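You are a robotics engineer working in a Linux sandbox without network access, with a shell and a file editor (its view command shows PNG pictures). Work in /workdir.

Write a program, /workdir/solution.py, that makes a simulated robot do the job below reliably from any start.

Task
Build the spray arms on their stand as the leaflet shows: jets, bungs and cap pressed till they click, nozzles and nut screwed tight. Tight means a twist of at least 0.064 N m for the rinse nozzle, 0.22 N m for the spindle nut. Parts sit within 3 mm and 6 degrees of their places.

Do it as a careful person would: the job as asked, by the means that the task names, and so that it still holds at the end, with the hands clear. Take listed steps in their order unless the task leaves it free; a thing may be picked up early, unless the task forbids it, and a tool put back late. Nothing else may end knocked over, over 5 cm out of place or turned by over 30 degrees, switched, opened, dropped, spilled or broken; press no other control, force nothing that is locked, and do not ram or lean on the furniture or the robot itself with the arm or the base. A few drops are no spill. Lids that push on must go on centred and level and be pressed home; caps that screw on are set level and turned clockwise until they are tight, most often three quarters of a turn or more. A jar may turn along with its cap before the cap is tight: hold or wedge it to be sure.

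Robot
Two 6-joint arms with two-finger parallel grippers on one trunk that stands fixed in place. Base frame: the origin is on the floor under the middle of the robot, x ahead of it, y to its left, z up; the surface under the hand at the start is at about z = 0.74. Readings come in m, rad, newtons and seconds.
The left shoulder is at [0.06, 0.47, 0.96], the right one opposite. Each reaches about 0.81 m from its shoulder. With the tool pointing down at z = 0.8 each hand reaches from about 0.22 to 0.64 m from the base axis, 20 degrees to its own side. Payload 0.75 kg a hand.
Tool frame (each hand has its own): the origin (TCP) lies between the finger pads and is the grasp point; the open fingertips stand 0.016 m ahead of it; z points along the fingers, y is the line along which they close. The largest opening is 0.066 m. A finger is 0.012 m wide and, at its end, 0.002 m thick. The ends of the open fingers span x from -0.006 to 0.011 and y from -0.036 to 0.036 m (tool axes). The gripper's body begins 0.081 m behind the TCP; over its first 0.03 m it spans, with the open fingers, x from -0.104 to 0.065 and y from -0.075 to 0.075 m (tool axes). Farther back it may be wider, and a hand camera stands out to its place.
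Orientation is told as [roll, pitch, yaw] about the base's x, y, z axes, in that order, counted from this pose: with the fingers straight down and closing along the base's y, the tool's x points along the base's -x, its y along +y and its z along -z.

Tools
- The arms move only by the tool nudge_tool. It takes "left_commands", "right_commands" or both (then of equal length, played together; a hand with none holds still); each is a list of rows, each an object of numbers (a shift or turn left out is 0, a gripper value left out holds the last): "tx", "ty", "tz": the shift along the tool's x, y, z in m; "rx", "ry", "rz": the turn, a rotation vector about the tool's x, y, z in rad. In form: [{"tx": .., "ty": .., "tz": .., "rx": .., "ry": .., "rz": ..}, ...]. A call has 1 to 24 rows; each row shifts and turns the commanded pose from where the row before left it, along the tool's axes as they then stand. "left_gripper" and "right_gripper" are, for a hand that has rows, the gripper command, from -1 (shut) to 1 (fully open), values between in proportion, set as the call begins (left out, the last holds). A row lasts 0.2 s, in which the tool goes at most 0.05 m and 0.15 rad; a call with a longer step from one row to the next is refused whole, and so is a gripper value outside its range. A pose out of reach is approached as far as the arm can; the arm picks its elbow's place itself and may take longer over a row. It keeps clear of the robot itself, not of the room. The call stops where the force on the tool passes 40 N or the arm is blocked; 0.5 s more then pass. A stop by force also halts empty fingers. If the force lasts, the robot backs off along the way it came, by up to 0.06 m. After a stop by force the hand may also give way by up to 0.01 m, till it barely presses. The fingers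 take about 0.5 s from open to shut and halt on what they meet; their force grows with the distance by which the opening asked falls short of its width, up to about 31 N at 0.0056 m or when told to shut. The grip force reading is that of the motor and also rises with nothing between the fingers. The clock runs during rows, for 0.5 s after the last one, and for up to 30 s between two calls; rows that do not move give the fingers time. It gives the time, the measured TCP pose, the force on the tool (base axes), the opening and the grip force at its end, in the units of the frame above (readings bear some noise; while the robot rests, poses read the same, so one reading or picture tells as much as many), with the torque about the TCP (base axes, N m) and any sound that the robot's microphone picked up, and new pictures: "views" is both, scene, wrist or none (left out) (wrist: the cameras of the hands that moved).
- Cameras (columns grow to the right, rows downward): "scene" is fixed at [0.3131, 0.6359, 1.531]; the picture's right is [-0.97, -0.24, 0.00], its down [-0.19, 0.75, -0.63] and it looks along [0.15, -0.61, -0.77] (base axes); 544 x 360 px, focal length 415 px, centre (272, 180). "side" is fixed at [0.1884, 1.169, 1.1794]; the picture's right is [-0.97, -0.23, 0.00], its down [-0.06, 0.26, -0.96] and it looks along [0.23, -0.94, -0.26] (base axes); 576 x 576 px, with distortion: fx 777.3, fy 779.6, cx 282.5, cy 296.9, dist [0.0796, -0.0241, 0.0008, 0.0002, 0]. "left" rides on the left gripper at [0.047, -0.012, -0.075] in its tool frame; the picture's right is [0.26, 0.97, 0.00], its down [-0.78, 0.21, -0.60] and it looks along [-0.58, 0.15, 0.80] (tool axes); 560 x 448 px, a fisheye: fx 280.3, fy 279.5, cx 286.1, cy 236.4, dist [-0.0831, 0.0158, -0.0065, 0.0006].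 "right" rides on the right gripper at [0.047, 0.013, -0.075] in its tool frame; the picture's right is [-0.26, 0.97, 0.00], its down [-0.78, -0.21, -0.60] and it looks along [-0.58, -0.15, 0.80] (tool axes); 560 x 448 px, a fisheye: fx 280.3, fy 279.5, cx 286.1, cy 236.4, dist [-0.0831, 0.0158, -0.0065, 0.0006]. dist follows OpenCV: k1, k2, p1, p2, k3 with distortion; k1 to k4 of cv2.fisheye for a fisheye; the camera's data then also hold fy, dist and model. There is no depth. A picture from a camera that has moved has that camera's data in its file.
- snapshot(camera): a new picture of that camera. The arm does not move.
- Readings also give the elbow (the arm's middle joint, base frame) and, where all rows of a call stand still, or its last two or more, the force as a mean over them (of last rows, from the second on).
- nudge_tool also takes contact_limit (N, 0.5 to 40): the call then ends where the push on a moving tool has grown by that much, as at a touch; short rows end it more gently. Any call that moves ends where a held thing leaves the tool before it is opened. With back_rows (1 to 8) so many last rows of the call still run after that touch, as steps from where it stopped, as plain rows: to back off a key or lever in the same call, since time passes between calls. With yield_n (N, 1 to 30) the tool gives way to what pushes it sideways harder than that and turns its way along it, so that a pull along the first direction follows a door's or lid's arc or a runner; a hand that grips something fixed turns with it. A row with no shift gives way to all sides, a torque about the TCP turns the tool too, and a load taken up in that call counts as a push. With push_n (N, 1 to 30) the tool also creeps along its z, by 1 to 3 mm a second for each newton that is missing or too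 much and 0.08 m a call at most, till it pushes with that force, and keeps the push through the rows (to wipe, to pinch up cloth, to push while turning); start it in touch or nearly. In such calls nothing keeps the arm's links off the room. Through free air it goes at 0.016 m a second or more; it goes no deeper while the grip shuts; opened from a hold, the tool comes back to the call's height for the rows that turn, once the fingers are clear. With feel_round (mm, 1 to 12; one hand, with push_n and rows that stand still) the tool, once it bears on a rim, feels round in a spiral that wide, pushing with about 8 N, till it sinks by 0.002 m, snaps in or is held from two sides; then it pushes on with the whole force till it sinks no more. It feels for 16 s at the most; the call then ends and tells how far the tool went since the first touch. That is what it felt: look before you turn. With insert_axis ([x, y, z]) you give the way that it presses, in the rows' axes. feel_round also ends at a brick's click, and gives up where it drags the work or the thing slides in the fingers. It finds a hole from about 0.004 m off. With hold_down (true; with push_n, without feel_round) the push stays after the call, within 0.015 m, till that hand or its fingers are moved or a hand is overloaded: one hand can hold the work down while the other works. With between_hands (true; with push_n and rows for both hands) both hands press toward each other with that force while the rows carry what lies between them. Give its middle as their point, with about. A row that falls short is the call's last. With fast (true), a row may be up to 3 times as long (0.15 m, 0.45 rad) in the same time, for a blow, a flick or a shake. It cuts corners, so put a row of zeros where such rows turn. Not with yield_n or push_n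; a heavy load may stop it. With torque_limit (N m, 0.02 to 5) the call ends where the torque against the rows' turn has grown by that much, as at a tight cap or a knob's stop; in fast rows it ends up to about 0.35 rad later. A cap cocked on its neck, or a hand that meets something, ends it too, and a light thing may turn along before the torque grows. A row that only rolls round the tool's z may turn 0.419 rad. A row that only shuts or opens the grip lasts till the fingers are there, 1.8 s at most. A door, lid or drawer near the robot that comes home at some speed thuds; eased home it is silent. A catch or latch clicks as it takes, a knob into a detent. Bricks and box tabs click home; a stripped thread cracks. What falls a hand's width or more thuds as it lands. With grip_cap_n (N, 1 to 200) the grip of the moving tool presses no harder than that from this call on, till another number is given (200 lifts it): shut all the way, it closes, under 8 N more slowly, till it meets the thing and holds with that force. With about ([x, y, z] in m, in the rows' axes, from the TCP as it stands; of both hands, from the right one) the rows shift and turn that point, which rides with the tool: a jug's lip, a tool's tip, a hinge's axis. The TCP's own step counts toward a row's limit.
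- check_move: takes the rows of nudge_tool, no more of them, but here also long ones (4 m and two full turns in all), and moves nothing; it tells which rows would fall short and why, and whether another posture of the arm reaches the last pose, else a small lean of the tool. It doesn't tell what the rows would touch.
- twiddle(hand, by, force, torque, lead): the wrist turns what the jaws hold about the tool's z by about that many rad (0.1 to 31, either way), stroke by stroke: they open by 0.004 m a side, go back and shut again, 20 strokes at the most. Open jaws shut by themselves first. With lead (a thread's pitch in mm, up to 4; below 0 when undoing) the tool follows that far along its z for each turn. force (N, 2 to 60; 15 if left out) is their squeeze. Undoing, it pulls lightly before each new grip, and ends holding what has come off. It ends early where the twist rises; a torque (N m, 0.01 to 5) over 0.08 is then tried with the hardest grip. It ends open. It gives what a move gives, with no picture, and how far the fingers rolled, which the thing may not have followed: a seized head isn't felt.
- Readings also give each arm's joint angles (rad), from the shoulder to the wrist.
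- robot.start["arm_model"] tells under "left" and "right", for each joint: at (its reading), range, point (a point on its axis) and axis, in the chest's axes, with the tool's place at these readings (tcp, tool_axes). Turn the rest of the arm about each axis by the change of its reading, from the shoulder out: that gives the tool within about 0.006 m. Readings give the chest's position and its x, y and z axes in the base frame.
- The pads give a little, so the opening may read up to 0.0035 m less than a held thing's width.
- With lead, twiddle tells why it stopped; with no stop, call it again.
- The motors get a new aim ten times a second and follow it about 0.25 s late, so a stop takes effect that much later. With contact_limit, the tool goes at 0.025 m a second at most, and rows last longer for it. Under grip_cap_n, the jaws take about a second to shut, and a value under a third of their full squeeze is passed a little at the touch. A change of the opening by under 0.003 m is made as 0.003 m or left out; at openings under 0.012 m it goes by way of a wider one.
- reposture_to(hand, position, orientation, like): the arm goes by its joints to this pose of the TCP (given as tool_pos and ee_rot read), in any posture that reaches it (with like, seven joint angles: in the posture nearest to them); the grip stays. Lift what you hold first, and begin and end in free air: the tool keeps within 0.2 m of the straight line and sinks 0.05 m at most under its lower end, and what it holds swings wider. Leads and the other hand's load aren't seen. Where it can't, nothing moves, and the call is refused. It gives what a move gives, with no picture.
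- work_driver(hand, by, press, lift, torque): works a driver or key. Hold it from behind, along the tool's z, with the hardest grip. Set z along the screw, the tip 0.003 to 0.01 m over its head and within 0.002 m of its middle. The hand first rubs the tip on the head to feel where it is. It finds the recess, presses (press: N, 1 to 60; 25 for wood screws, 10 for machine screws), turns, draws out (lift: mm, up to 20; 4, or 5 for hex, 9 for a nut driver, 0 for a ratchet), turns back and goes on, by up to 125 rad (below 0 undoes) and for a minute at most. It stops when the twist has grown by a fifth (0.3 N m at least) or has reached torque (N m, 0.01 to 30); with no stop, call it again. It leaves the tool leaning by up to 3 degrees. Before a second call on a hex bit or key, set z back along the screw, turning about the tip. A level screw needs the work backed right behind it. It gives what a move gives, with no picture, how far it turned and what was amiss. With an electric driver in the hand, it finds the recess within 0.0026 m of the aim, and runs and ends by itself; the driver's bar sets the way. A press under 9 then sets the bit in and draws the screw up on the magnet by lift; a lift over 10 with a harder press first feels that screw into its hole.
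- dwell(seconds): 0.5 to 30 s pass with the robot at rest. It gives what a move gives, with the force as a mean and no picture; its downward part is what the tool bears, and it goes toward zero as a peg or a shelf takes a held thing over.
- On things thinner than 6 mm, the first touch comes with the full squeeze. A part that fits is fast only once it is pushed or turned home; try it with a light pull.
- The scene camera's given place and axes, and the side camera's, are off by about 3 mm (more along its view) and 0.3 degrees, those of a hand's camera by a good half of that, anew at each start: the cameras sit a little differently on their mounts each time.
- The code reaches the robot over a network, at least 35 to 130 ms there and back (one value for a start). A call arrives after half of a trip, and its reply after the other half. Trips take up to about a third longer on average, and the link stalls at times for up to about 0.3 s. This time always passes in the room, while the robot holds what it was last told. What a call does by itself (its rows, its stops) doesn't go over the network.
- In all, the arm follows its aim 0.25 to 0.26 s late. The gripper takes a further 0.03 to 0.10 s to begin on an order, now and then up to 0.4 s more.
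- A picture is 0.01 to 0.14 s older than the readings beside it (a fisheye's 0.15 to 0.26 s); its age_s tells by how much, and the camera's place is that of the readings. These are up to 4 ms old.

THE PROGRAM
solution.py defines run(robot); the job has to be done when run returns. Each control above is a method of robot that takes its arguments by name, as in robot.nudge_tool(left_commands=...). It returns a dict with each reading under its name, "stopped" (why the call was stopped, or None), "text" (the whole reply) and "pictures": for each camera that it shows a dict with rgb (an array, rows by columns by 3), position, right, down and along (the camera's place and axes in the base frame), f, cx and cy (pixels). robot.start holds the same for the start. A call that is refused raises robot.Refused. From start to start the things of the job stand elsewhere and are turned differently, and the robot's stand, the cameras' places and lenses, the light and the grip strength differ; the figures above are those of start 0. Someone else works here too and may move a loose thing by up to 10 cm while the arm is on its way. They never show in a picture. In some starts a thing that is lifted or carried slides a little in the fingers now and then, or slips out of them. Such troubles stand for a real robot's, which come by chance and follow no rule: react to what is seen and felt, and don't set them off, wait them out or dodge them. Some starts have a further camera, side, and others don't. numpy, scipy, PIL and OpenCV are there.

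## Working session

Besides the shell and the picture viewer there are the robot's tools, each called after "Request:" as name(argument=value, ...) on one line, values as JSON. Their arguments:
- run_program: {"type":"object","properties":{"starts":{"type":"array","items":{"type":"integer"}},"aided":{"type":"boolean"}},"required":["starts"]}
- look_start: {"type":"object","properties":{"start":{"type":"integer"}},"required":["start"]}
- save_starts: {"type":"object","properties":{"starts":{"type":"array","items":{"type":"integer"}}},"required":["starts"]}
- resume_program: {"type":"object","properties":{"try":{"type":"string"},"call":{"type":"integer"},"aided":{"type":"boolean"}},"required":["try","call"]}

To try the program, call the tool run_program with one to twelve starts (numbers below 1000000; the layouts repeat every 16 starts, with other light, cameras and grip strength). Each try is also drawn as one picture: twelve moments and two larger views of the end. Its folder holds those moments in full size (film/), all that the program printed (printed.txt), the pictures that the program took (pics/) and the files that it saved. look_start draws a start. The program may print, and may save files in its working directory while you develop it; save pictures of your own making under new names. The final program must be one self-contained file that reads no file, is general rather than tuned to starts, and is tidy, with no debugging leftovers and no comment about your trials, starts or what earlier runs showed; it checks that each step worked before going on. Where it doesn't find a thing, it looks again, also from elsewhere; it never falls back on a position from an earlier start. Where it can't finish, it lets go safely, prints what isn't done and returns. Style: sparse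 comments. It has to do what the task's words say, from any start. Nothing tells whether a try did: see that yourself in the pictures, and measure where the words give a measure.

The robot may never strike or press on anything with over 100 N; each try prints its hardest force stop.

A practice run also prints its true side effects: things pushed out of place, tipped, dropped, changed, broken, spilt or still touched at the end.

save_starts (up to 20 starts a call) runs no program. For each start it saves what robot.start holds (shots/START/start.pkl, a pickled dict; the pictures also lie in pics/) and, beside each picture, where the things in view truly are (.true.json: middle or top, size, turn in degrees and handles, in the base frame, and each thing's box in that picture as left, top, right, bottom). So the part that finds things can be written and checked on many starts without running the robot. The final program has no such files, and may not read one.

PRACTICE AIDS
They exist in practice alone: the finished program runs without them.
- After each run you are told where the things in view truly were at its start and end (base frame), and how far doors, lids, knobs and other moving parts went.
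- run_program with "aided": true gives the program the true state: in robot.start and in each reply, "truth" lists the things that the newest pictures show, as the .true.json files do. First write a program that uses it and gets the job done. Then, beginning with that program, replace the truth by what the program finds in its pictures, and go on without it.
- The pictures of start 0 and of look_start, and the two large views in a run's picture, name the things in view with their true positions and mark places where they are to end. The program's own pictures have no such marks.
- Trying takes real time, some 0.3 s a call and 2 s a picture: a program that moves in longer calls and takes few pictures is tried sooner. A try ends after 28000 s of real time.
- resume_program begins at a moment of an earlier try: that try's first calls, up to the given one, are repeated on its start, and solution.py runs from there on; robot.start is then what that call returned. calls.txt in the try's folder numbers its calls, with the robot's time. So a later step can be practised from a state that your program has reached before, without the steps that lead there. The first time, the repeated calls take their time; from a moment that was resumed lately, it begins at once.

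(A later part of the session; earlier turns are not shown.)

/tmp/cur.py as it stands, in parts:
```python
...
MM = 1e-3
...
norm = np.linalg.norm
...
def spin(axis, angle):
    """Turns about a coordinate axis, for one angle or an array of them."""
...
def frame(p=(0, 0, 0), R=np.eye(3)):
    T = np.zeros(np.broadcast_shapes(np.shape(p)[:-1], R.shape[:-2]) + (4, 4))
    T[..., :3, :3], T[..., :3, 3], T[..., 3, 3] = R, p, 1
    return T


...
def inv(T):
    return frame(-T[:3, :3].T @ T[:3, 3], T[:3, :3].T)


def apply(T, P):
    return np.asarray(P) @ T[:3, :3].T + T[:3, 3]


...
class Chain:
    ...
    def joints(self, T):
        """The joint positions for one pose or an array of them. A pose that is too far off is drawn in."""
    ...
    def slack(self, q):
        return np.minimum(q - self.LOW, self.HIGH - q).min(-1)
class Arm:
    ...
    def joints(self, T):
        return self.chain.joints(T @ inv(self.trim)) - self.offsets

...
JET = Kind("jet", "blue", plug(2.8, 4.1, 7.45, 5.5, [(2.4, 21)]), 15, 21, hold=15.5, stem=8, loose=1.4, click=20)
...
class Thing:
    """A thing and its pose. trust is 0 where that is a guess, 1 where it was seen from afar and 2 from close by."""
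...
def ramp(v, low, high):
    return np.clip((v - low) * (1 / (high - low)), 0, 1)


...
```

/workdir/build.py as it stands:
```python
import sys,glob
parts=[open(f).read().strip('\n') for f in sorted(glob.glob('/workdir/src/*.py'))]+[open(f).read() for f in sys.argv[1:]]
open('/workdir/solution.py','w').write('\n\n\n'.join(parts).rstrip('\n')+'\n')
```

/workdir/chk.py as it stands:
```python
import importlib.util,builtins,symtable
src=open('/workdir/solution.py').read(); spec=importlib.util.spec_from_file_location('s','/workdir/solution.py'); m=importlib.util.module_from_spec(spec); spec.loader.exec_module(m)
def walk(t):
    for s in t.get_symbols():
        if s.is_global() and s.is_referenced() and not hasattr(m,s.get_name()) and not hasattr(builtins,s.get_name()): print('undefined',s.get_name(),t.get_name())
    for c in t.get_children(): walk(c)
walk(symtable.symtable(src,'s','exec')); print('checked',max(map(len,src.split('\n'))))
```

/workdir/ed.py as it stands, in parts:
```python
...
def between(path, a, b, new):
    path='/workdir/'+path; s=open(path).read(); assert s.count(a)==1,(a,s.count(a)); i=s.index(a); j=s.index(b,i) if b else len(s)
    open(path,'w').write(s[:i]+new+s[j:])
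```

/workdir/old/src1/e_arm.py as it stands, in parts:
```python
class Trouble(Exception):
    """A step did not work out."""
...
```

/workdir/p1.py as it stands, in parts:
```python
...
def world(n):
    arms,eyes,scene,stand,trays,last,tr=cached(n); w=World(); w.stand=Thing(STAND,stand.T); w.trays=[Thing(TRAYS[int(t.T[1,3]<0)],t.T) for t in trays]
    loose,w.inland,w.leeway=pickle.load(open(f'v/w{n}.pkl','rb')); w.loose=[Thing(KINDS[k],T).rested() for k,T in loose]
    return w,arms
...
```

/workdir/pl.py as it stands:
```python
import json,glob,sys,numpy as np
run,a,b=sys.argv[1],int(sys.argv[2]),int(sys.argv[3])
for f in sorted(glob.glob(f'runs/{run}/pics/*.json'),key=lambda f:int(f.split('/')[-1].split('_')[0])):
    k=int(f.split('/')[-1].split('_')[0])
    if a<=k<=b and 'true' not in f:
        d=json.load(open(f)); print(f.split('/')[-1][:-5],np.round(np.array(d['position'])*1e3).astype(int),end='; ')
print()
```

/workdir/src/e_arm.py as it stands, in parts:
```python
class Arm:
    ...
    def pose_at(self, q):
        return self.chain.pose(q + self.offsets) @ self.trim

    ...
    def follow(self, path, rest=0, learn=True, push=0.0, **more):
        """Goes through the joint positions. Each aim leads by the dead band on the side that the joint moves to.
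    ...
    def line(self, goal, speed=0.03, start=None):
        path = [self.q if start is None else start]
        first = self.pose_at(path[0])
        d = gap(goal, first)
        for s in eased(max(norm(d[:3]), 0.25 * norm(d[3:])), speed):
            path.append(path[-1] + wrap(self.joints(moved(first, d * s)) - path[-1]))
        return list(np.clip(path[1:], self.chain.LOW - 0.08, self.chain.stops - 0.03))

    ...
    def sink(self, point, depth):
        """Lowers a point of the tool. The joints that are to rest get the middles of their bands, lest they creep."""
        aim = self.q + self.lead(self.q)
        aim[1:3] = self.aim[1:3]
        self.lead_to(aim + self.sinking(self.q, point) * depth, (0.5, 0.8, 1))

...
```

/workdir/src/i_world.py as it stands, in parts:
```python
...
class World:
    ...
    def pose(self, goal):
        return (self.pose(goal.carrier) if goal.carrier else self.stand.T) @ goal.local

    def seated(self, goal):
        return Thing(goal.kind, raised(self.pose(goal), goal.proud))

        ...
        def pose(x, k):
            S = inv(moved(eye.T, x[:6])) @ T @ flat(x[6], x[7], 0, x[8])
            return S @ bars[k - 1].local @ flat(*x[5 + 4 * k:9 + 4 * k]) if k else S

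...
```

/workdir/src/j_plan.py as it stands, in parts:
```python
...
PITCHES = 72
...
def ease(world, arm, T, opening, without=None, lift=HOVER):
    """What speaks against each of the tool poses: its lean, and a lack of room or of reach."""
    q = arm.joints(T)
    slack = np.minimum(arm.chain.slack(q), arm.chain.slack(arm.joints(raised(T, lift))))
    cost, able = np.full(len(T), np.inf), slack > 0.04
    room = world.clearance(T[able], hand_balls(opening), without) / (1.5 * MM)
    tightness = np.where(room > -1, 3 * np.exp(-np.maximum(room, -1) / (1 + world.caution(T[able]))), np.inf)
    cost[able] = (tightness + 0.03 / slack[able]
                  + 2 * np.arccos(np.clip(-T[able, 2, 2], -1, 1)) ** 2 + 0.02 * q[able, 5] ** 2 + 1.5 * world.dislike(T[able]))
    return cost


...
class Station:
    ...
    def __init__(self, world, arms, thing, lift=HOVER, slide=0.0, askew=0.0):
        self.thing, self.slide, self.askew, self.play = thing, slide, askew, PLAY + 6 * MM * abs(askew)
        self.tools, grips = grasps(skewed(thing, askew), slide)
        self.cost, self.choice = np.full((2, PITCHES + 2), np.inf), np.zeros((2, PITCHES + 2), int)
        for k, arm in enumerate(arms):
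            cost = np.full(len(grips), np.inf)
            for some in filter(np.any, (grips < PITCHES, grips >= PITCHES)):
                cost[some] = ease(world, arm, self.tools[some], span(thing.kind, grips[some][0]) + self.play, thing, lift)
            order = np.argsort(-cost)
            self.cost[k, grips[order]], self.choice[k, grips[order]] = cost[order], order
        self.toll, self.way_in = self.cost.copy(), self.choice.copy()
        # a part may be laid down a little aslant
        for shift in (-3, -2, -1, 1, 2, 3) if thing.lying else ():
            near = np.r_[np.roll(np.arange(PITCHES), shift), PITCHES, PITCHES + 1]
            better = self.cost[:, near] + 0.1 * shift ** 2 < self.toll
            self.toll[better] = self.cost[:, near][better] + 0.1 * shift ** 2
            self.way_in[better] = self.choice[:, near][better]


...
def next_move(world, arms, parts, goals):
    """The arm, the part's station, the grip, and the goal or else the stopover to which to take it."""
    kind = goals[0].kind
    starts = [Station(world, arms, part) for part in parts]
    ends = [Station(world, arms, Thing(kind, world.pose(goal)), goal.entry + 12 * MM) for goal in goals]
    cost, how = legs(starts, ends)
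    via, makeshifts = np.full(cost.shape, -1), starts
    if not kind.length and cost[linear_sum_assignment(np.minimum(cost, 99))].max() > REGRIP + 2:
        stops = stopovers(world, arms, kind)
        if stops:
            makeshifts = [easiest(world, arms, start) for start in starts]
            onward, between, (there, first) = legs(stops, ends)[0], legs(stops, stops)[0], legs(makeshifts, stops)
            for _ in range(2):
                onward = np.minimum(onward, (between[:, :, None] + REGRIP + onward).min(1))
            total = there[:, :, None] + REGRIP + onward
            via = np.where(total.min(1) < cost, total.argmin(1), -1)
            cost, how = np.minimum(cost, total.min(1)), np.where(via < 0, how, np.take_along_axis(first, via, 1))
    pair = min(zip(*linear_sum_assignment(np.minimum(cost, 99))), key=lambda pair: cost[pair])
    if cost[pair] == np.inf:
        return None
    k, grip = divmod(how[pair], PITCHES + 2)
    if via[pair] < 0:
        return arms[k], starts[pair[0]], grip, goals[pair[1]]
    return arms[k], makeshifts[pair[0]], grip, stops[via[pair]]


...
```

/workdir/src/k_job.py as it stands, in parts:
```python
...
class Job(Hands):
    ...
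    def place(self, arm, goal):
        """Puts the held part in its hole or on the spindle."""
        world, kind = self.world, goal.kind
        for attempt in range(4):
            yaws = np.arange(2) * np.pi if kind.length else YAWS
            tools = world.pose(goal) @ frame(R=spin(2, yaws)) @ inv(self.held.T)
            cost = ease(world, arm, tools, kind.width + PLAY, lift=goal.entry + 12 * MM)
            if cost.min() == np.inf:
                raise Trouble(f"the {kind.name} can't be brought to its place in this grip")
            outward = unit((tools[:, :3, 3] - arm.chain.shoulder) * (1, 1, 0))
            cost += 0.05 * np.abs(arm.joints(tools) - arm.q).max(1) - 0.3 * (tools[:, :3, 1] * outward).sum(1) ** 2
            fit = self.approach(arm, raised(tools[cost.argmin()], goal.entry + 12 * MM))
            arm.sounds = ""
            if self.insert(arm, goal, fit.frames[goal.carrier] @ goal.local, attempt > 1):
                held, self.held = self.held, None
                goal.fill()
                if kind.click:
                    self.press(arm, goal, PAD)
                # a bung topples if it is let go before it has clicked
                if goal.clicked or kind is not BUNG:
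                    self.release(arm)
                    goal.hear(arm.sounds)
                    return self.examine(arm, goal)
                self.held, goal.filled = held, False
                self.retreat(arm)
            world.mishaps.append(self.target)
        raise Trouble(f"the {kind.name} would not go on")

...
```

```bash
cd /workdir && grep -n "!!\|^--- s0\|^ *pick\|^ *search\|^ *inspect" runs/035_start54/log.txt | sed -n 1,90p | cut -c1-170
```

```text
1:--- s001 call 0 t 0 cpu 1
5:--- s002 call 25 t 86 cpu 33
32:--- s003 call 47 t 143 cpu 35
33:pick R ring(489,-272,754 t0 h0 tr1) 4  @47 143s
52:--- s004 call 63 t 177 cpu 37
53:pick L wide arm(489,333,753 t1 h-0 tr1) 1  @63 177s
72:--- s005 call 80 t 214 cpu 39
73:pick L jet(465,221,755 t0 h-0 tr1) 0  @80 214s
96:--- s006 call 98 t 252 cpu 43
97:pick L jet(515,221,755 t0 h-0 tr1) 0  @98 252s
120:--- s007 call 112 t 285 cpu 48
121:pick L jet(415,221,755 t0 h-0 tr1) 0  @112 285s
144:--- s008 call 127 t 320 cpu 53
145:pick L jet(377,247,750 t90 h99 tr1) 10  @127 320s
168:--- s009 call 145 t 368 cpu 59
169:pick L jet(461,406,747 t90 h-58 tr1) 72  @145 368s
173:  !! Trouble the fingers missed the jet
175:--- s010 call 151 t 383 cpu 62
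176:inspect jet(461,405,747 t90 h-59 tr0)  @151 383s
178:--- s011 call 153 t 392 cpu 67
179:pick L jet(420,408,746 t90 h-118 tr2) 63  @153 392s
223:--- s012 call 194 t 480 cpu 72
236:--- s013 call 207 t 507 cpu 74
237:pick L jet(482,401,746 t90 h173 tr1) 52  @207 507s
240:--- s014 call 209 t 515 cpu 76
241:inspect jet(482,401,746 t90 h173 tr0)  @209 515s
243:--- s015 call 211 t 523 cpu 79
244:search   @211 523s
258:--- s016 call 236 t 637 cpu 99
259:inspect jet(582,584,747 t90 h148 tr0)  @236 637s
261:--- s017 call 239 t 649 cpu 100
262:pick L jet(582,584,746 t90 h149 tr2) 10  @239 649s
269:  !! Trouble the jet can't be brought to its place in this grip
275:--- s018 call 253 t 685 cpu 105
276:inspect jet(376,332,752 t90 h-120 tr0)  @253 685s
278:--- s019 call 255 t 694 cpu 105
279:pick L jet(377,331,750 t90 h-120 tr2) 10  @255 694s
286:  !! Trouble the jet can't be brought to its place in this grip
292:--- s020 call 266 t 723 cpu 111
293:inspect jet(368,236,752 t90 h-150 tr0)  @266 723s
295:--- s021 call 268 t 733 cpu 112
296:pick L jet(368,236,750 t90 h-149 tr2) 10  @268 733s
303:  !! Trouble the jet can't be brought to its place in this grip
309:--- s022 call 283 t 773 cpu 117
310:inspect jet(376,332,752 t90 h60 tr0)  @283 773s
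312:--- s023 call 285 t 782 cpu 118
313:pick L jet(379,334,750 t90 h60 tr2) 73  @285 782s
323:--- s024 call 293 t 801 cpu 121
324:inspect jet(432,332,752 t90 h90 tr0)  @293 801s
326:--- s025 call 295 t 809 cpu 122
327:pick L jet(433,332,750 t90 h91 tr2) 9  @295 809s
350:--- s026 call 314 t 855 cpu 127
351:pick L bung(582,163,749 t0 h0 tr1) 7  @314 855s
374:--- s027 call 332 t 895 cpu 130
390:--- s028 call 346 t 919 cpu 132
391:pick L bung(510,414,750 t90 h84 tr1) 63  @346 919s
458:  !! Trouble the bung would not go on
464:--- s029 call 418 t 1066 cpu 142
465:inspect bung(376,332,755 t90 h60 tr0)  @418 1066s
467:--- s030 call 420 t 1075 cpu 143
468:pick L bung(378,334,753 t90 h60 tr2) 10  @420 1075s
491:--- s031 call 437 t 1114 cpu 146
507:--- s032 call 449 t 1134 cpu 147
508:pick R spacer(548,-218,754 t0 h-0 tr1) 1  @449 1134s
528:--- s033 call 464 t 1166 cpu 150
529:pick R narrow arm(489,-337,749 t0 h-0 tr1) 0  @464 1166s
548:--- s034 call 481 t 1201 cpu 152
549:inspect nozzle(398,-298,752 t0 h-0 tr0)  @481 1201s
551:--- s035 call 483 t 1210 cpu 153
552:pick R nozzle(399,-298,754 t0 h0 tr2) 0  @483 1210s
572:--- s036 call 497 t 1240 cpu 157
615:--- s037 call 535 t 1314 cpu 160
616:pick R nozzle(389,-219,755 t0 h0 tr1) 0  @535 1314s
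635:--- s038 call 549 t 1346 cpu 164
686:--- s039 call 594 t 1428 cpu 167
687:pick R nozzle(559,-395,750 t0 h-0 tr1) 2  @594 1428s
706:--- s040 call 606 t 1457 cpu 170
769:--- s041 call 670 t 1570 cpu 174
770:pick R nozzle(390,-390,749 t0 h-0 tr1) 5  @670 1570s
790:--- s042 call 686 t 1608 cpu 176
877:--- s043 call 787 t 1781 cpu 181
878:pick R ring(489,-217,753 t0 h0 tr1) 1  @787 1781s
897:--- s044 call 801 t 1812 cpu 184
898:pick R nut(607,-224,750 t0 h-0 tr1) 2  @801 1812s
917:--- s045 call 818 t 1849 cpu 187
983:--- s046 call 885 t 1986 cpu 191
984:pick R cap(549,-271,751 t0 h-0 tr1) 1  @885 1986s
1010:--- s047 call 907 t 2027 cpu 194
```

```bash
cd /workdir && sed -n 1,4p runs/035_start54/log.txt | cut -c1-700; sed -n 168,182p runs/035_start54/log.txt | cut -c1-200; sed -n 236,275p runs/035_start54/log.txt | cut -c1-420; python3 pl.py 035_start54 143 156; ls runs/035_start54/pics | sed -n 1,4p
```

```text
--- s001 call 0 t 0 cpu 1
survey   @0 0s
  stand stand(503,-14,743 t0 h-62 tr1) trays [tray(489,-278,742 t0 h-0 tr1),tray(489,280,742 t0 h0 tr1)]
  wide arm(489,333,753 t1 h-0 tr1) narrow arm(488,-338,751 t1 h-0 tr1) jet(377,247,750 t90 h99 tr1) jet(465,221,755 t0 h-0 tr1) jet(515,221,755 t0 h-0 tr1) jet(415,221,755 t0 h-0 tr1) jet(482,401,746 t90 h173 tr1) jet(461,406,747 t90 h-58 tr1) nozzle(399,-297,754 t0 h0 tr1) nozzle(389,-220,755 t0 h0 tr1) nozzle(559,-395,749 t0 h-0 tr1) nozzle(390,-389,749 t0 h0 tr1) cap(549,-272,750 t0 h-0 tr1) nut(607,-223,751 t0 h-0 tr1) bung(582,163,749 t0 h0 tr1) bung(551,-217,757 t180 h-180 tr1) ring(490,-217,753 t0 h0 tr1) ring(489,-272,754 t0 h0 tr1) spacer(512,414,749 t90 h85 tr1)
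--- s009 call 145 t 368 cpu 59
pick L jet(461,406,747 t90 h-58 tr1) 72  @145 368s
  fit#39 pick 0.94 76 [ -0.4  -0.3   0.1 -16.5 -10.4 -19.1] 
  settle [-0.9 -0.2 -0.5]
  grip 11.0 w11.3 g0 F[-2.  0.  1.]
  !! Trouble the fingers missed the jet
recover   @149 381s
--- s010 call 151 t 383 cpu 62
inspect jet(461,405,747 t90 h-59 tr0)  @151 383s
  -> [jet(420,408,746 t90 h-118 tr2)] 
--- s011 call 153 t 392 cpu 67
pick L jet(420,408,746 t90 h-118 tr2) 63  @153 392s
  fit#40 pick 0.93 70 [-0.2  0.4 -0.2  4.6 -2.4 -6.6] 
  settle [-2.5  1.  -0.6] [-1.2  0.9 -0.5] [-0.  -0.8 -0.6]
  grip 5.0 w13.7 g25 F[-2.  0.  1.]
--- s013 call 207 t 507 cpu 74
pick L jet(482,401,746 t90 h173 tr1) 52  @207 507s
  fit#51 pick 0.04 5 [ 1.8  0.9  0.2 -0.3 -2.6 10.2] 
  -> False [484,402,792 y-7 t-10] cost 2.0
--- s014 call 209 t 515 cpu 76
inspect jet(482,401,746 t90 h173 tr0)  @209 515s
  -> [spacer(512,414,749 t90 h85 tr1)] lost
--- s015 call 211 t 523 cpu 79
search   @211 523s
  stand stand(395,-4,743 t0 h-80 tr1) trays [tray(491,-280,742 t0 h-0 tr1),tray(490,281,742 t0 h-0 tr1)]
  narrow arm(489,-337,749 t0 h-0 tr1) jet(582,584,747 t90 h148 tr0) nozzle(389,-219,755 t0 h0 tr1) nozzle(559,-395,750 t0 h-0 tr1) nozzle(390,-390,749 t0 h-0 tr1) nozzle(398,-298,752 t0 h-0 tr0) cap(549,-271,751 t0 h-0 tr1) nut(607,-224,750 t0 h-0 tr1) bung(582,163,749 t0 h0 tr1) bung(510,414,750 t90 h84 tr1) ring(489,-217,753 t0 h0 tr1) spacer(548,-218,754 t0 h-0 tr1)
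examine R goal jet x104 z10  @232 605s
  fit#52 fit_stand 0.82 620 [ 0.3 -0.1  1.3 -5.9 -2.5  0.  -0.1 -0.3 -2.5] [ 0.7 -0.4 -0.3  0.7]
  fit#53 behold 0.10 7 [-0.   0.1  1.4 -2.  -1.7  0. ] 
  fit#54 behold 0.43 36 [  -2.4   -1.6   14.6   17.9 -417.9    0. ] 
  fit#55 fit_stand 0.90 606 [ 0.7 -0.1  0.3 -4.1 -0.8 -2.1 -0.2 -0.7  1.4] [ 0.3  0.3 -1.  -0.7]
  fit#56 behold 0.12 6 [  0.    0.2  -7.3 -12.5   1.6   0. ] 
  fit#57 behold 0.00 0 [  1.8   0.2 -16.4 106.8 -52.6  -5.1] 
  fit#58 fit_stand 0.90 453 [-0.2  0.5 -1.2 -0.5 -2.8  0.1  0.5  0.1  2.3] [-0.5  0.1 -1.2 -9.4]
  fit#59 behold 0.19 13 [-0.   0.1  1.8 -1.3 -1.2 -0. ] 
  fit#60 behold 0.55 44 [  -0.     0.1    8.9 -511.6  -24.5   -0. ] 
  => filled False done False proud 0.0 []
--- s016 call 236 t 637 cpu 99
inspect jet(582,584,747 t90 h148 tr0)  @236 637s
  -> [jet(582,584,746 t90 h149 tr2)] 
--- s017 call 239 t 649 cpu 100
pick L jet(582,584,746 t90 h149 tr2) 10  @239 649s
  fit#61 pick 0.89 74 [-0.  -0.4 -0.4 -4.8 -8.2  8.2] 
  settle [-1.7  0.1  0.2] [-2.   0.6  0.2] [ 0.2 -0.4 -0.5]
  grip 5.0 w13.7 g25 F[-2. -0.  2.]
  fit#62 check_held 0.81 45 [ 0.5  0.  -0.   0.8 16.5 -1. ] 
  -> True [566,592,782 y-210 t-40] cost 1.4
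place L goal jet x104 z10  @245 665s
  !! Trouble the jet can't be brought to its place in this grip
recover   @245 665s
  set_down L [78]  @247 668s
    fit#63 check_held 0.81 44 [ 0.   0.1 -0.1 -1.6  3.2  1.9] 
    settle [-1.4 -0.  -0.5]
    grip 22.8 w23.4 g0 F[-1.  1.  2.]
--- s018 call 253 t 685 cpu 105
146_left [375 238 879]; 147_left [372  75 904]; 
000_left.json
000_left.png
000_right.json
000_right.png
```

```bash
cd /workdir && cat > /tmp/e.py <<'EOF'
from ed import *
between('src/e_arm.py','''        blocked, miss = 0, apply(goal, point) - apply(self.pose, point)
''','''    def sink(self, point, depth):''','''        blocked = 0
        for k in itertools.count():
            miss = apply(goal, point) - apply(self.pose, point)
            blocked = blocked + 1 if k and miss[2] < -4.5 * MM else 0
            near = norm(miss[:2]) < tolerance[0] and abs(miss[2]) < tolerance[1]
            if norm(miss[:2]) > 6 * MM or miss[2] < -2.7 * tolerance[1]:
                if blocked > 1 or k > tries:
                    raise Trouble(f"something is in the {self.side} hand's way")
            elif near or blocked > 1 or k >= tries:
                return
            self.follow(self.line(self.pose_at(q - back), 0.01) + [q - back * share for share in (1, 0.5, 0.15, 0)], **more)

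''')
EOF
cat ed.py; grep -n "def ramp" -A4 src/*.py
```

```text
def sub(path, old, new):
    path='/workdir/'+path; s=open(path).read()
    assert s.count(old)==1, (path, old[:70], s.count(old))
    open(path,'w').write(s.replace(old,new))
def between(path, a, b, new):
    path='/workdir/'+path; s=open(path).read(); assert s.count(a)==1,(a,s.count(a)); i=s.index(a); j=s.index(b,i) if b else len(s)
    open(path,'w').write(s[:i]+new+s[j:])
src/h_look.py:60:def ramp(v, low, high):
src/h_look.py-61-    return np.clip((v - low) * (1 / (high - low)), 0, 1)
src/h_look.py-62-
src/h_look.py-63-
src/h_look.py-64-def colour_gain(seen):
```

```bash
cd /workdir && cat >> /tmp/e.py <<'EOF'
sub('src/i_world.py','''    def seated(self, goal):''','''    def entrance(self, goal):
        return self.pose(goal) @ frame(R=spin(1, goal.lean))

    def seated(self, goal):''')
sub('src/j_plan.py','''    cost[able] = (tightness + 0.03 / slack[able]
''','''    cost[able] = (tightness + 0.03 / slack[able] + ramp(q[able, 2], 0.5, 0.29) ** 2
''')
sub('src/j_plan.py','Thing(kind, world.pose(goal)), goal.entry + 12 * MM) for goal in goals]','Thing(kind, world.entrance(goal)), goal.entry + 12 * MM) for goal in goals]')
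sub('src/j_plan.py','''thing, lift)
            order''','''thing, lift)
            # a jet that is taken by its ends is apt to squirt out
            cost += (grips >= PITCHES) * (thing.kind is JET)
            order''')
sub('src/k_job.py','''            tools = world.pose(goal) @ frame(R=spin(2, yaws)) @ inv(self.held.T)''','''            tools = world.entrance(goal) @ frame(R=spin(2, yaws)) @ inv(self.held.T)''')
sub('src/k_job.py','''            if cost.min() == np.inf:
                raise Trouble(f"the {kind.name} can't be brought''','''            if cost.min() == np.inf:
                self.target = tools[arm.chain.slack(arm.joints(tools)).argmax()]
                raise Trouble(f"the {kind.name} can't be brought''')
EOF
python3 build.py && python3 p1.py 0 3 6 9 12 15 > /tmp/p1_old.txt 2>&1; cp /tmp/e.py ./_e.py && python3 _e.py && rm _e.py && python3 build.py && python3 p1.py 0 3 6 9 12 15 > /tmp/p1_new.txt 2>&1; cut -c1-900 /tmp/p1_old.txt; echo; cut -c1-900 /tmp/p1_new.txt; head -20 dev.py
```

```text
0 (379,-8,88) 1.4 -r15-> (355,-8,88) 1.4 1.1s
    rin: r20/0.4>20/0.5 wid: l0/0.1>0/0.1 jet: l5/0.1>5/0.2 l10/0.2>10/0.4 l20/0.4>20/0.6 lL45/1.9>-45/1.5 lL35/1.7>-55/2.1 lL35/2.5>-55/2.1 bun: l0/0.1>0/0.1 l25/0.5>25/0.9 spa: r0/0.1>0/0.1 nar: r0/0.4>0/0.2 noz: r0/0.1>0/0.1[r t0 5.8] r0/0.1>0/0.1[r t-25 2.3] r5/0.1>5/0.2[r t0 5.8] rL-40/1.1>50/1.8[r t20 2.1] rin: r0/0.1>0/0.1 nut: r3/0.2>0/0.1[r t0 5.6] cap: r0/0.2>0/0.2 13s
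3 (497,-65,6) 10.4 -r15-> (389,-34,-4) 1.4 1.0s
    rin: r20/0.4>20/0.5 wid: l-10/0.2>-10/0.4 jet: l0/0.1>0/0.1 l0/0.1>0/0.2 l5/0.1>5/0.2 l20/0.4>20/0.5 lL45/1.8>-45/1.5 lL-40/2.1>50/1.9 bun: l0/0.1>0/0.1 l30/0.7>30/1.2 spa: r0/0.1>0/0.1 nar: r0/0.3>0/0.1 noz: r0/0.1>0/0.1[r t0 5.6] r0/0.1>0/0.1[r t0 5.8] rL40/1.3>-50/1.8[l t0 5.6] rL5/0.1>L(376,-379) rL-40/1.1>50/1.8[l t0 5.6] rin: r0/0.1>0/0.1 nut: r25/0.7>25/0.4[r t0 5.6] cap: r0/0.4>0/0.2 23s
6 (503,-13,118) 10.4 -r0-> (392,15,97) 1.5 1.0s
    rin: r20/0.4>20/0.5 wid: l0/0.1>0/0.1 jet: l0/0.1>0/0.1 l0/0.1>0/0.1 l0/0.1>0/0.1 lL-40/1.3>50/1.9 lL0/0.8>L(376,332) lL50/1.9>-40/1.3 bun: l10/0.4>10/0.2 lL-40/1.1>50/1.9 spa: r5/0.1>5/0.2 nar: r-5/0.3>-5/0.3 noz: r0/0.1>0/0.1[r t15 5.6] r0/0.1>0/0.1[r t0 5.6] r15/0.3>15/0.4[l t15 2.8] r-25/0.6>-25/0.8[l t25 1.9] rin: r5/0.1>5/0.2 nut: r10/0.2>10/0.1[l t0 5.8] cap: r5/0.4>5/0.3 23s
9 (501,-17,8) 7.0 -r15-> (394,-5,0) 1.1 1.0s
    rin: r20/0.4>20/0.5 wid: l5/0.1>5/0.2 jet: l0/0.1>0/0.1 l0/0.1>0/0.1 l0/0.1>0/0.2 l10/0.2>10/0.3 lL45/3.1>-45/1.5 lL-5/0.5>L(400,300) lL-40/1.2>50/1.9 bun: l0/0.1>0/0.1 l25/0.5>25/0.7 spa: r5/0.1>5/0.1 nar: r0/0.6>0/0.2 noz: r0/0.0>0/0.1[r t0 5.6] r5/0.1>5/0.1[r t0 5.8] rL-40/1.3>50/1.7[l t0 5.6] rF45/2.4>L(376,-339) rL-40/1.1>50/1.8[l t0 5.8] rin: r5/0.1>5/0.1 nut: r5/2.9>5/0.1[r t0 5.6] cap: r0/0.4>0/0.3 43s
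12 (537,-30,89) 14.4 -r5-> (392,-4,83) 1.4 1.1s
    rin: r20/0.4>20/0.5 wid: l5/0.2>5/0.2 jet: l0/0.1>0/0.1 l0/0.1>0/0.1 l10/0.2>10/0.3 lL-35/1.5>55/2.2 lL-5/0.3e>L(384,260) lL-40/1.2>50/2.0 lL0/0.4>L(376,380) lL-40/1.2>50/2.0 bun: l30/0.9>30/1.0 lF45/1.5>L(376,380) lL-40/1.1>50/1.9 spa: r5/0.1>5/0.1 nar: r0/0.3>0/0.2 noz: r0/0.1>0/0.1[r t0 5.6] r0/0.1>0/0.1[r t-5 3.7] r10/0.1>10/0.2[r t15 2.4] r15/0.3>15/0.5[r t30 1.9] rin: r5/0.1>5/0.1 nut: r5/0.2>5/0.1[r t0 5.8] cap: r5/0.4>5/0.2 41s
15 (613,-91,85) 27.3 -r10-> (433,-69,84) 4.9 1.0s
    rin: r20/0.4>20/0.5 wid: l-25/1.4>-25/1.0 jet: l5/0.2>5/0.2 l10/0.2>10/0.3 l15/0.4>15/0.4 lL45/3.1>-45/2.0 lL5/0.3e>L(376,4) rL40/1.3>-50/1.8 lL20/1.0e>L(376,4) rL40/1.3>-50/1.8 bun: l29/1.0>35/1.0 lL5/0.3e>L(376,4) rL40/1.1>-50/1.8 spa: r5/0.2>5/0.1 nar: r0/0.6>0/0.1 noz: r0/0.1>0/0.1[r t0 5.8] r0/0.1>0/0.1[r t0 5.6] r5/0.1>5/0.2[r t5 3.5] r15/0.6>15/0.3[r t25 2.1] rin: r0/0.1>0/0.1 nut: r-30/1.4>-30/0.7[r t0 5.8] cap: r0/0.4>0/0.2 36s

0 (379,-8,88) 1.4 -r15-> (355,-8,88) 1.4 1.2s
    rin: r20/0.4>20/0.5 wid: l0/0.1>0/0.1 jet: l5/0.1>5/0.2 l15/0.3>15/0.4 l20/0.4>20/0.6 lL45/1.9>-45/1.5 lL35/1.7>-55/2.1 lL35/2.5>-55/2.1 bun: l0/0.1>0/0.1 l30/0.7>30/0.9 spa: r0/0.1>0/0.1 nar: r0/0.4>0/0.2 noz: r0/0.1>0/0.1[r t0 5.8] r0/0.1>0/0.1[r t-25 2.3] r5/0.1>5/0.2[r t0 5.8] rL-40/1.1>50/1.8[r t20 2.1] rin: r0/0.1>0/0.1 nut: r3/0.2>0/0.1[r t0 5.6] cap: r0/0.2>0/0.2 11s
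3 (497,-65,6) 10.4 -r15-> (389,-34,-4) 1.4 1.0s
    rin: r20/0.4>20/0.5 wid: l-10/0.2>-10/0.4 jet: l0/0.1>0/0.1 l0/0.1>0/0.2 l5/0.1>5/0.2 l20/0.4>20/0.5 lL45/1.8>-45/1.5 lL-40/2.1>50/1.9 bun: l0/0.1>0/0.1 l35/0.9>35/1.3 spa: r0/0.1>0/0.1 nar: r0/0.3>0/0.1 noz: r0/0.1>0/0.1[r t0 5.6] r0/0.1>0/0.1[r t0 5.8] rL40/1.3>-50/1.8[l t0 5.6] rL5/0.1>L(376,-379) rL-40/1.1>50/1.8[l t0 5.6] rin: r0/0.1>0/0.1 nut: r25/0.7>25/0.4[r t0 5.6] cap: r0/0.4>0/0.2 22s
6 (503,-13,118) 10.4 -r0-> (392,15,97) 1.5 0.9s
    rin: r20/0.4>20/0.5 wid: l0/0.1>0/0.1 jet: l0/0.1>0/0.1 l0/0.1>0/0.1 l0/0.1>0/0.1 lL-40/1.3>50/1.9 lL0/0.8>L(376,332) lL50/1.9>-40/1.3 bun: l-10/0.4>-10/0.2 lL-40/1.1>50/1.9 spa: r5/0.1>5/0.2 nar: r-5/0.3>-5/0.3 noz: r0/0.1>0/0.1[r t15 5.6] r0/0.1>0/0.1[r t0 5.6] r15/0.3>15/0.4[l t15 2.8] r-25/0.6>-25/0.8[l t25 1.9] rin: r5/0.1>5/0.2 nut: r10/0.2>10/0.1[l t0 5.8] cap: r5/0.4>5/0.3 25s
9 (501,-17,8) 7.0 -r15-> (394,-5,0) 1.1 1.1s
    rin: r20/0.4>20/0.5 wid: l5/0.1>5/0.2 jet: l0/0.1>0/0.1 l0/0.1>0/0.1 l0/0.1>0/0.2 l10/0.2>10/0.3 lL45/3.1>-45/1.5 lL-5/0.5>L(400,300) lL-40/1.2>50/1.9 bun: l0/0.1>0/0.1 l25/0.5>25/0.7 spa: r5/0.1>5/0.1 nar: r0/0.6>0/0.2 noz: r0/0.0>0/0.1[r t0 5.6] r5/0.1>5/0.1[r t0 5.8] rL-40/1.3>50/1.7[l t0 5.6] rF45/2.4>L(376,-339) rL-40/1.1>50/1.8[l t0 5.8] rin: r5/0.1>5/0.1 nut: r5/2.9>5/0.1[r t0 5.6] cap: r0/0.4>0/0.3 44s
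12 (537,-30,89) 14.4 -r5-> (392,-4,83) 1.4 1.1s
    rin: r20/0.4>20/0.5 wid: l5/0.2>5/0.2 jet: l0/0.1>0/0.1 l0/0.1>0/0.1 l10/0.2>10/0.3 lL-35/1.5>55/2.2 lL0/0.4>L(376,380) lL-40/1.2>50/2.0 lL-5/1.3e>L(384,260) lL-40/1.2>50/2.0 bun: l-15/0.6>-15/0.3 lF45/1.5>L(392,268) lL-45/1.4>45/2.6 spa: r5/0.1>5/0.1 nar: r0/0.3>0/0.2 noz: r0/0.1>0/0.1[r t0 5.6] r0/0.1>0/0.1[r t-5 3.7] r10/0.1>10/0.2[r t15 2.4] r20/0.4>20/0.5[r t30 1.9] rin: r5/0.1>5/0.1 nut: r5/0.2>5/0.1[r t0 5.8] cap: r5/0.4>5/0.2 39s
15 (613,-91,85) 27.3 -r10-> (433,-69,84) 4.9 1.1s
    rin: r20/0.4>20/0.5 wid: l-25/1.4>-25/1.0 jet: l5/0.2>5/0.2 l10/0.2>10/0.3 l15/0.4>15/0.4 lL45/3.1>-45/2.0 lL-5/0.5>L(376,4) rL40/1.3>-50/1.8 lL20/2.0e>L(376,4) rL40/1.3>-50/1.8 bun: l29/1.0>35/1.0 lL5/0.3e>L(376,4) rL40/1.1>-50/1.8 spa: r5/0.2>5/0.1 nar: r0/0.6>0/0.1 noz: r0/0.1>0/0.1[r t0 5.8] r0/0.1>0/0.1[r t0 5.6] r5/0.1>5/0.2[r t5 3.5] r15/0.6>15/0.3[r t25 2.1] rin: r0/0.1>0/0.1 nut: r-30/1.4>-30/0.7[r t0 5.8] cap: r0/0.4>0/0.2 34s
import glob,pickle,time,sys
for _f in sorted(glob.glob('/workdir/src/[a-y]*.py')): exec(compile(open(_f).read(),_f,'exec'))
from mont import mont
from zoom import zoom
np.set_printoptions(precision=3,suppress=True,linewidth=200)
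RUNS={n:f'runs/024_start{16+n}' for n in range(11)}
RUNS.update({n:f'runs/025_start{16+n}' for n in range(11,16)}); RUNS[17]='runs/025_start1'
class Fake:
    def __init__(s,start): s.start=start
def load(n):
    D=pickle.load(open(f'/workdir/{RUNS[n]}/D.pkl','rb')); rb=Fake(D[0][2]); arms=[Arm(rb,h) for h in('left','right')]; eyes=[]
    for a in arms:
        e=[a.eye()]; a.take([r for t,h,r in D if t=='park' and h==a.side][0]); e.append(a.eye()); fit_mount(a,e)
        for x in e: x.mask(a.fingers(x.opening)); x.T=a.pose_at(x.q)@a.mount
        a.first=e
    for t,h,r in D:
        if t=='view': a=arms[h=='right']; a.take(r); eyes.append(a.eye())
    return D,rb,arms,eyes
def truths(D):
    out={}
```

```bash
cd /workdir && cat lg.py; for d in runs/033_start*; do echo $d $(tail -1 $d/log.txt | cut -c1-200); done; python3 chk.py
```

```text
import sys,re,glob
# summary of mishaps per run
for d in sorted(glob.glob('runs/%s_start*'%sys.argv[1]),key=lambda s:int(s.split('start')[1])):
    L=open(d+'/log.txt').read().split('\n'); print('==',d,L[-2][:100]); s=''; act=''
    for l in L:
        if l.startswith('--- s'): s=l.split()[1]
        elif l and l[0]!=' ': act=l[:45].split('  @')[0]
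        if '!!' in l or l.startswith('search') or 'filled False' in l or re.search(r'-> False',l) or l.startswith('press_again') or 'feel_down' in l or 'lost' in l or l.strip().startswith('seek_stand'):
            print('  ',s,act,'|',l.strip()[:110])
runs/033_start1 END ['narrow arm', 'nozzle', 'nozzle', 'nozzle', 'nozzle', 'ring', 'nut', 'cap'] 1337.5
runs/033_start10 END ['nut', 'cap'] 1663.5
runs/033_start11 END [] 1447.4
runs/033_start12 END [] 1571.7
runs/033_start13 END [] 1373.7
runs/033_start14 END [] 1523.5
runs/033_start15 END [] 1593.2
runs/033_start4 END [] 1618.0
runs/033_start6 END ['nut', 'cap'] 1996.6
runs/033_start7 END [] 1409.9
runs/033_start8 END ['nut', 'cap'] 1772.1
runs/033_start9 END [] 1448.7
undefined y top
undefined x top
undefined z top
undefined piece top
checked 128
```

```bash
cd /workdir && grep -n "narrow arm" runs/033_start1/log.txt | cut -c1-160 | head -20; n=$(grep -n "^pick R narrow" runs/033_start1/log.txt | head -1 | cut -d: -f1); sed -n "$n,$((n+45))p" runs/033_start1/log.txt | cut -c1-220; ls runs/033_start1 | grep -v "pkl\|^f[0-9]"
```

```text
4:  wide arm(539,332,752 t0 h-0 tr1) narrow arm(538,-339,749 t1 h-0 tr1) jet(565,293,750 t90 h170 tr1) jet(464,219,755 t0 h0 tr1) jet(464,263,755 t0 h0 tr1) jet
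401:pick R narrow arm(538,-339,749 t1 h-0 tr1) 69  @335 774s
405:  !! Trouble the fingers missed the narrow arm
409:inspect narrow arm(537,-339,751 t0 h-0 tr0)  @345 794s
415:examine L goal narrow arm x0 z70  @368 882s
430:examine L goal narrow arm x0 z70  @393 988s
445:examine L goal narrow arm x0 z70  @419 1093s
460:examine L goal narrow arm x0 z70  @445 1200s
475:examine L goal narrow arm x0 z70  @471 1303s
487:END ['narrow arm', 'nozzle', 'nozzle', 'nozzle', 'nozzle', 'ring', 'nut', 'cap'] 1337.5
pick R narrow arm(538,-339,749 t1 h-0 tr1) 69  @335 774s
  fit#89 pick 0.95 189 [-1.2 -0.2  1.1 -2.2  1.1  0.3] 
  settle [-0.1 -5.7 -2.1] [-0.3  3.5  1.7] [-1.1  1.6  0.5] [ 0.9  1.8 -0.7]
  grip 10.0 w13.9 g18 F[-8. -1.  3.]
  !! Trouble the fingers missed the narrow arm
recover   @342 791s
  grip 23.4 w23.9 g0 F[ 2.  1. -1.]
--- s020 call 345 t 794 cpu 68
inspect narrow arm(537,-339,751 t0 h-0 tr0)  @345 794s
  -> [ring(538,-274,753 t0 h0 tr1)] lost
--- s021 call 347 t 802 cpu 69
search   @347 802s
  stand stand(417,34,743 t0 h91 tr1) trays [tray(539,-280,742 t0 h-0 tr1),tray(538,280,742 t0 h-0 tr1)]
  nozzle(482,-221,757 t0 h0 tr1) nozzle(440,-193,752 t0 h0 tr1) nozzle(504,-392,749 t0 h-0 tr1) nozzle(542,-154,748 t0 h0 tr1) cap(597,-273,752 t0 h-0 tr1) nut(718,-175,748 t14 h-1 tr1) ring(537,-272,755 t0 h0 tr1)
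examine L goal narrow arm x0 z70  @368 882s
  fit#90 fit_stand 0.85 731 [ 0.  -0.3  0.4  5.8  2.1 -0.1  0.3  0.   0.4] [-0.2 -0.1 -0.9  3.3]
  fit#91 behold 0.27 26 [ 0.  -0.1 -3.8  0.8  0.1 -0. ] 
  fit#92 behold 0.29 31 [-0.2  1.3  8.5 -0.7  0.1 -1.2] 
  fit#93 fit_stand 0.87 752 [ 0.1 -0.2  0.2  3.4  0.5  0.7  0.2  0.1 -2.3] [ 0.4  0.6 -0.3  3.1]
  fit#94 behold 0.21 40 [  0.2  -0.   -0.3   3.1  43.  -15.2] 
  fit#95 behold 0.22 41 [  2.1  -0.7  -0.4   0.7  13.7 -18.9] 
  fit#96 fit_stand 0.87 985 [ 0.3  0.2 -0.4 -1.5  0.9 -0.8 -0.2  0.3  1.7] [ 0.2 -0.2 -1.3  3. ]
  fit#97 behold 0.18 36 [-0.   0.1 -0.6  2.  22.2 -0.7] 
  fit#98 behold 0.22 44 [-2.2  5.8  7.7 -0.6  9.  -8.8] 
  => filled False done False proud 0.0 []
--- s022 call 372 t 910 cpu 85
search   @372 910s
  stand stand(416,35,743 t0 h91 tr1) trays [tray(539,-283,742 t0 h-0 tr1),tray(538,281,742 t0 h-0 tr1)]
  nozzle(504,-393,751 t0 h0 tr1) nozzle(483,-221,755 t0 h0 tr1) nozzle(542,-154,749 t0 h-0 tr1) nozzle(440,-194,754 t0 h-0 tr1) cap(598,-274,751 t0 h-0 tr1) nut(719,-177,748 t14 h-1 tr1) ring(538,-274,754 t0 h0 tr1)
examine L goal narrow arm x0 z70  @393 988s
  fit#99 fit_stand 0.89 669 [-0.3  0.6  0.4  2.9  1.   0.3 -0.6 -0.3  2.7] [ 0.4  0.4 -0.4  4.2]
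  fit#100 behold 0.20 32 [  0.1   0.3  -0.8 -10.3  38.9  -0.2] 
  fit#101 behold 0.33 55 [  4.2   2.2   1.3  -0.5  18.7 -23.1] 
  fit#102 fit_stand 0.88 1046 [ 0.2  0.5 -0.2  2.4  2.5 -0.3 -0.5  0.2  1.6] [ 0.5  0.2 -0.6  2.5]
  fit#103 behold 0.17 31 [  0.    0.3  -7.5  -6.2 -16.2 -13.4] 
  fit#104 behold 0.18 30 [ -4.3   1.   -8.3   0.7  -5.1 -20.8] 
  fit#105 fit_stand 0.83 960 [ 0.1 -0.3  0.9  4.3 -0.4  0.8  0.3  0.1 -2.1] [ 0.1 -0.  -0.4  4.4]
  fit#106 behold 0.21 23 [-0.  -0.  -2.   0.6  2.1 -0.1] 
  fit#107 behold 0.22 25 [ 0.3 -0.6 -3.2  0.2  0.9 -0.6] 
  => filled False done False proud 0.0 []
--- s023 call 398 t 1015 cpu 98
search   @398 1015s
  stand stand(415,35,743 t0 h91 tr1) trays [tray(538,-282,742 t0 h-0 tr1),tray(538,280,742 t0 h-0 tr1)]
  nozzle(504,-392,749 t0 h-0 tr1) nozzle(439,-191,755 t0 h-0 tr1) nozzle(483,-221,756 t0 h-0 tr1) nozzle(542,-154,748 t0 h-0 tr0) cap(597,-273,751 t0 h-0 tr1) nut(718,-175,748 t14 h-1 tr1) ring(537,-273,754 t0 h0 tr1)
examine L goal narrow arm x0 z70  @419 1093s
  fit#108 fit_stand 0.89 671 [-0.7  0.5  0.3  3.1  0.9  0.3 -0.5 -0.7  2. ] [ 0.3  0.5 -0.3  3.3]
calls.txt
film
film.png
log.txt
pics
printed.txt
solution.py
```

View /workdir/runs/033_start1/film.png

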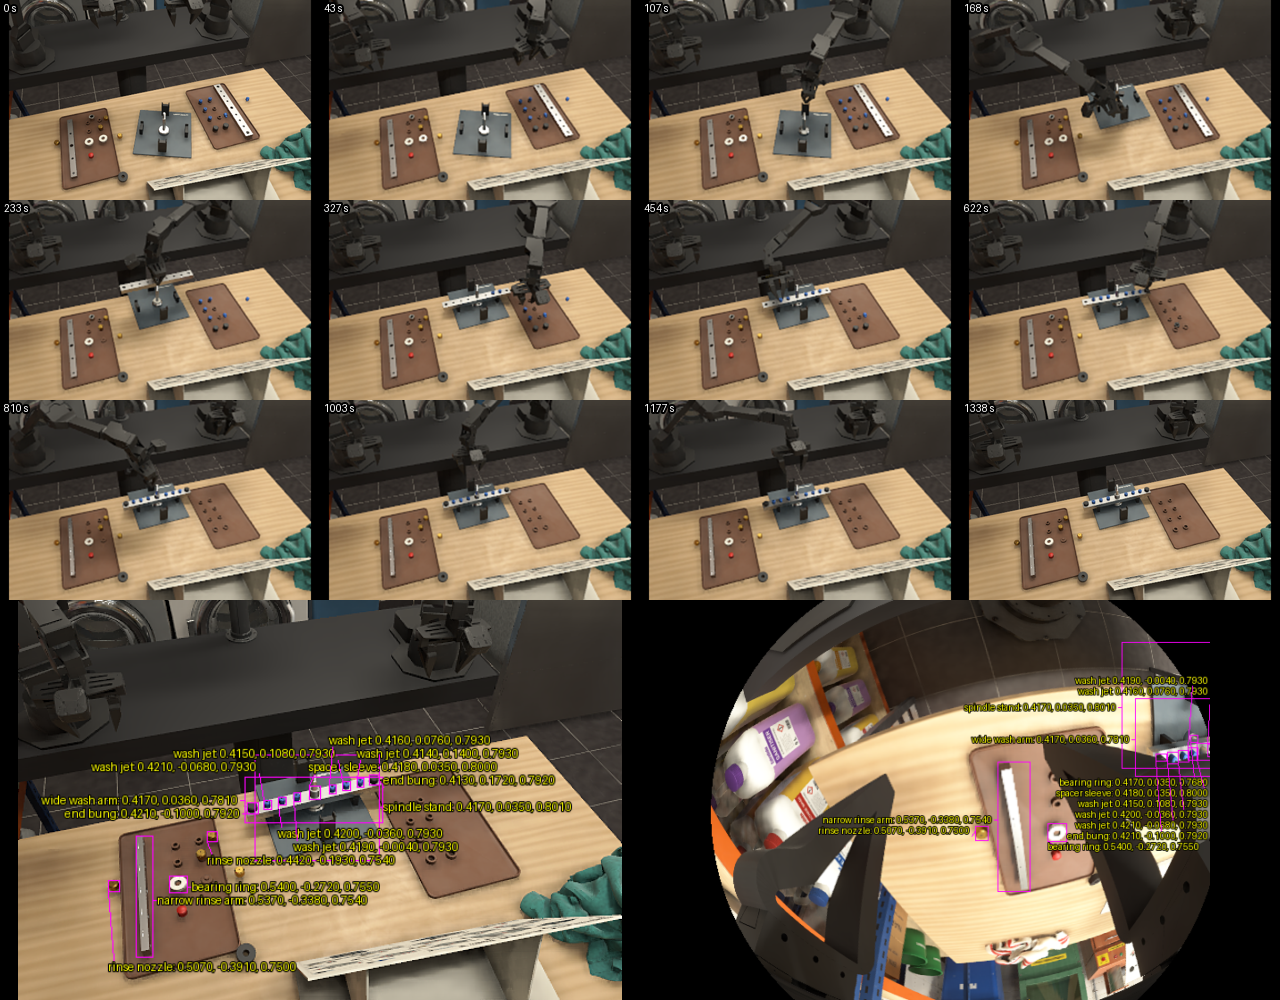

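```bash
cd /workdir && for r in 028 030 031 032 033 034 035; do ls -d runs/${r}_start* 2>/dev/null | wc -l; grep -h "!!" runs/${r}_start*/log.txt 2>/dev/null | cut -c1-110 | sed 's/^ *//' | sort | uniq -c | sort -rn | head -12; done; grep -h "heard" runs/03[2-5]_start*/log.txt | sed 's/@.*//; s/^ *//' | cut -c1-140 | sort | uniq -c | sort -rn | head -20
```

```text
10
     17 !! Trouble the right arm fell short: stopped in row 7 (right hand): the held thing left the tool; the comman
     11 !! Trouble the left arm fell short: stopped in row 7 (left hand): the held thing left the tool; the commande
     10 !! Trouble the right arm fell short: stopped in row 6 (right hand): the held thing left the tool; the comman
      7 !! Trouble the right arm fell short: stopped in row 4 (right hand): the held thing left the tool; the comman
      7 !! Trouble the fingers missed the nut
      6 !! Trouble the right arm fell short: stopped in row 5 (right hand): the held thing left the tool; the comman
      3 !! Trouble the right arm fell short: stopped in row 3 (right hand): the held thing left the tool; the comman
      3 !! Trouble the left arm fell short: stopped in row 6 (left hand): the held thing left the tool; the commande
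      2 !! Trouble the left arm fell short: stopped in row 5 (left hand): the held thing left the tool; the commande
      2 !! Trouble the left arm fell short: stopped in row 4 (left hand): the held thing left the tool; the commande
      2 !! Trouble the left arm fell short: stopped in row 3 (left hand): the held thing left the tool; the commande
      2 !! Trouble the left arm fell short: stopped in row 3 (left hand): the force on the tool passed its limit a
1
1
12
     46 !! Trouble no hand can press the ring
     11 !! Trouble something is in the left hand's way
      2 !! Trouble the right arm fell short: stopped in row 3 (right hand): the held thing left the tool; the comman
      1 !! Trouble the left arm fell short: stopped in row 4 (left hand): the force on the tool passed its limit at 
12
     57 !! Trouble no hand can turn the nut
      8 !! Trouble the left arm fell short: out of reach
      4 !! Trouble something is in the left hand's way
      3 !! Trouble the fingers missed the nut
      1 !! Trouble the right arm fell short: stopped in row 6 (right hand): the held thing left the tool; the comman
      1 !! Trouble the left arm fell short: stopped in row 5 (left hand): the held thing left the tool; the commande
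      1 !! Trouble the fingers missed the narrow arm
      1 !! Trouble the fingers missed the jet
      1 !! Trouble the bung can't be brought to its place in this grip
      1 !! Trouble something is in the right hand's way
12
    240 !! Trouble the left arm fell short: out of reach
      3 !! Trouble the fingers missed the jet
      3 !! Trouble the cap can't be brought to its place in this grip
      2 !! Trouble something is in the left hand's way
      1 !! Trouble the right arm fell short: stopped in row 8 (right hand): the held thing left the tool; the comman
      1 !! Trouble the left arm fell short: stopped in row 5 (left hand): the held thing left the tool; the commande
      1 !! Trouble the bung can't be brought to its place in this grip
      1 !! Trouble something is in the right hand's way
12
      4 !! Trouble something is in the left hand's way
      3 !! Trouble the jet can't be brought to its place in this grip
      2 !! Trouble something is in the right hand's way
      1 !! Trouble the stand is not where it was
      1 !! Trouble the right arm fell short: stopped in row 4 (right hand): the held thing left the tool; the comman
      1 !! Trouble the jet is not in the fingers as it should be
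      1 !! Trouble the fingers missed the jet
      1 !! Trouble the bung would not go on
    380 heard snap stopped None 
      8 heard None stopped stopped in row 7 (left hand): the held thing left the tool; the commanded pose is now the measured one 
      5 heard pop stopped None 
      5 heard None stopped stopped in row 5 (left hand): the held thing left the tool; the commanded pose is now the measured one 
      3 heard None stopped stopped in row 3 (right hand): the held thing left the tool; the commanded pose is now the measured one 
      2 heard None stopped stopped in row 2 (left hand): it sank and bears again, or is held from two sides; the commanded pose is now the measured 
      1 heard thud stopped stopped in row 8 (right hand): the held thing left the tool; the commanded pose is now the measured one 
      1 heard thud stopped stopped in row 4 (right hand): the held thing left the tool; the commanded pose is now the measured one 
      1 heard thud stopped None 
      1 heard None stopped stopped in row 6 (right hand): the held thing left the tool; the commanded pose is now the measured one 
      1 heard None stopped stopped in row 6 (left hand): the held thing left the tool; the commanded pose is now the measured one 
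      1 heard None stopped stopped in row 4 (left hand): the held thing left the tool; the commanded pose is now the measured one 
      1 heard None stopped stopped in row 4 (left hand): the force on the tool passed its limit at 45 N (the readings are from after the stop); the 
      1 heard None stopped stopped in row 2 (right hand): it sank and bears again, or is held from two sides; the commanded pose is now the measured
```

```bash
cd /workdir && for f in runs/03[2-5]_start*/log.txt; do grep -n "held thing left" $f | grep "!!" | while IFS=: read n rest; do echo "$f $n: $(head -$n $f | grep -E '^(pick|place|screw|press_again|haul|recover|set_down)' | tail -1 | cut -c1-70) | $(head -$n $f | grep -E 'heard' | tail -1 | cut -c1-50)"; done; done
```

```text
runs/032_start13/log.txt 69: place R goal ring x0 z24  @69 174s |   heard None stopped stopped in row 3 (right hand)
runs/032_start9/log.txt 50: place R goal ring x0 z24  @52 153s |   heard None stopped stopped in row 3 (right hand)
runs/033_start1/log.txt 276: pick L bung(620,264,754 t0 h-0 tr1) 1  @229 535s |   heard None stopped stopped in row 5 (left hand):
runs/033_start8/log.txt 352: pick R narrow arm(487,-292,749 t0 h-1 tr1) 70  @275 679s |   heard None stopped stopped in row 6 (right hand)
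runs/034_start32/log.txt 649: place R goal nut x0 z92  @542 1264s |   heard thud stopped stopped in row 8 (right hand)
runs/034_start38/log.txt 232: place L goal jet x72 z10  @200 497s |   heard None stopped stopped in row 5 (left hand):
runs/035_start41/log.txt 586: place R goal nozzle x58 z6  @499 1171s |   heard thud stopped stopped in row 4 (right hand)
```

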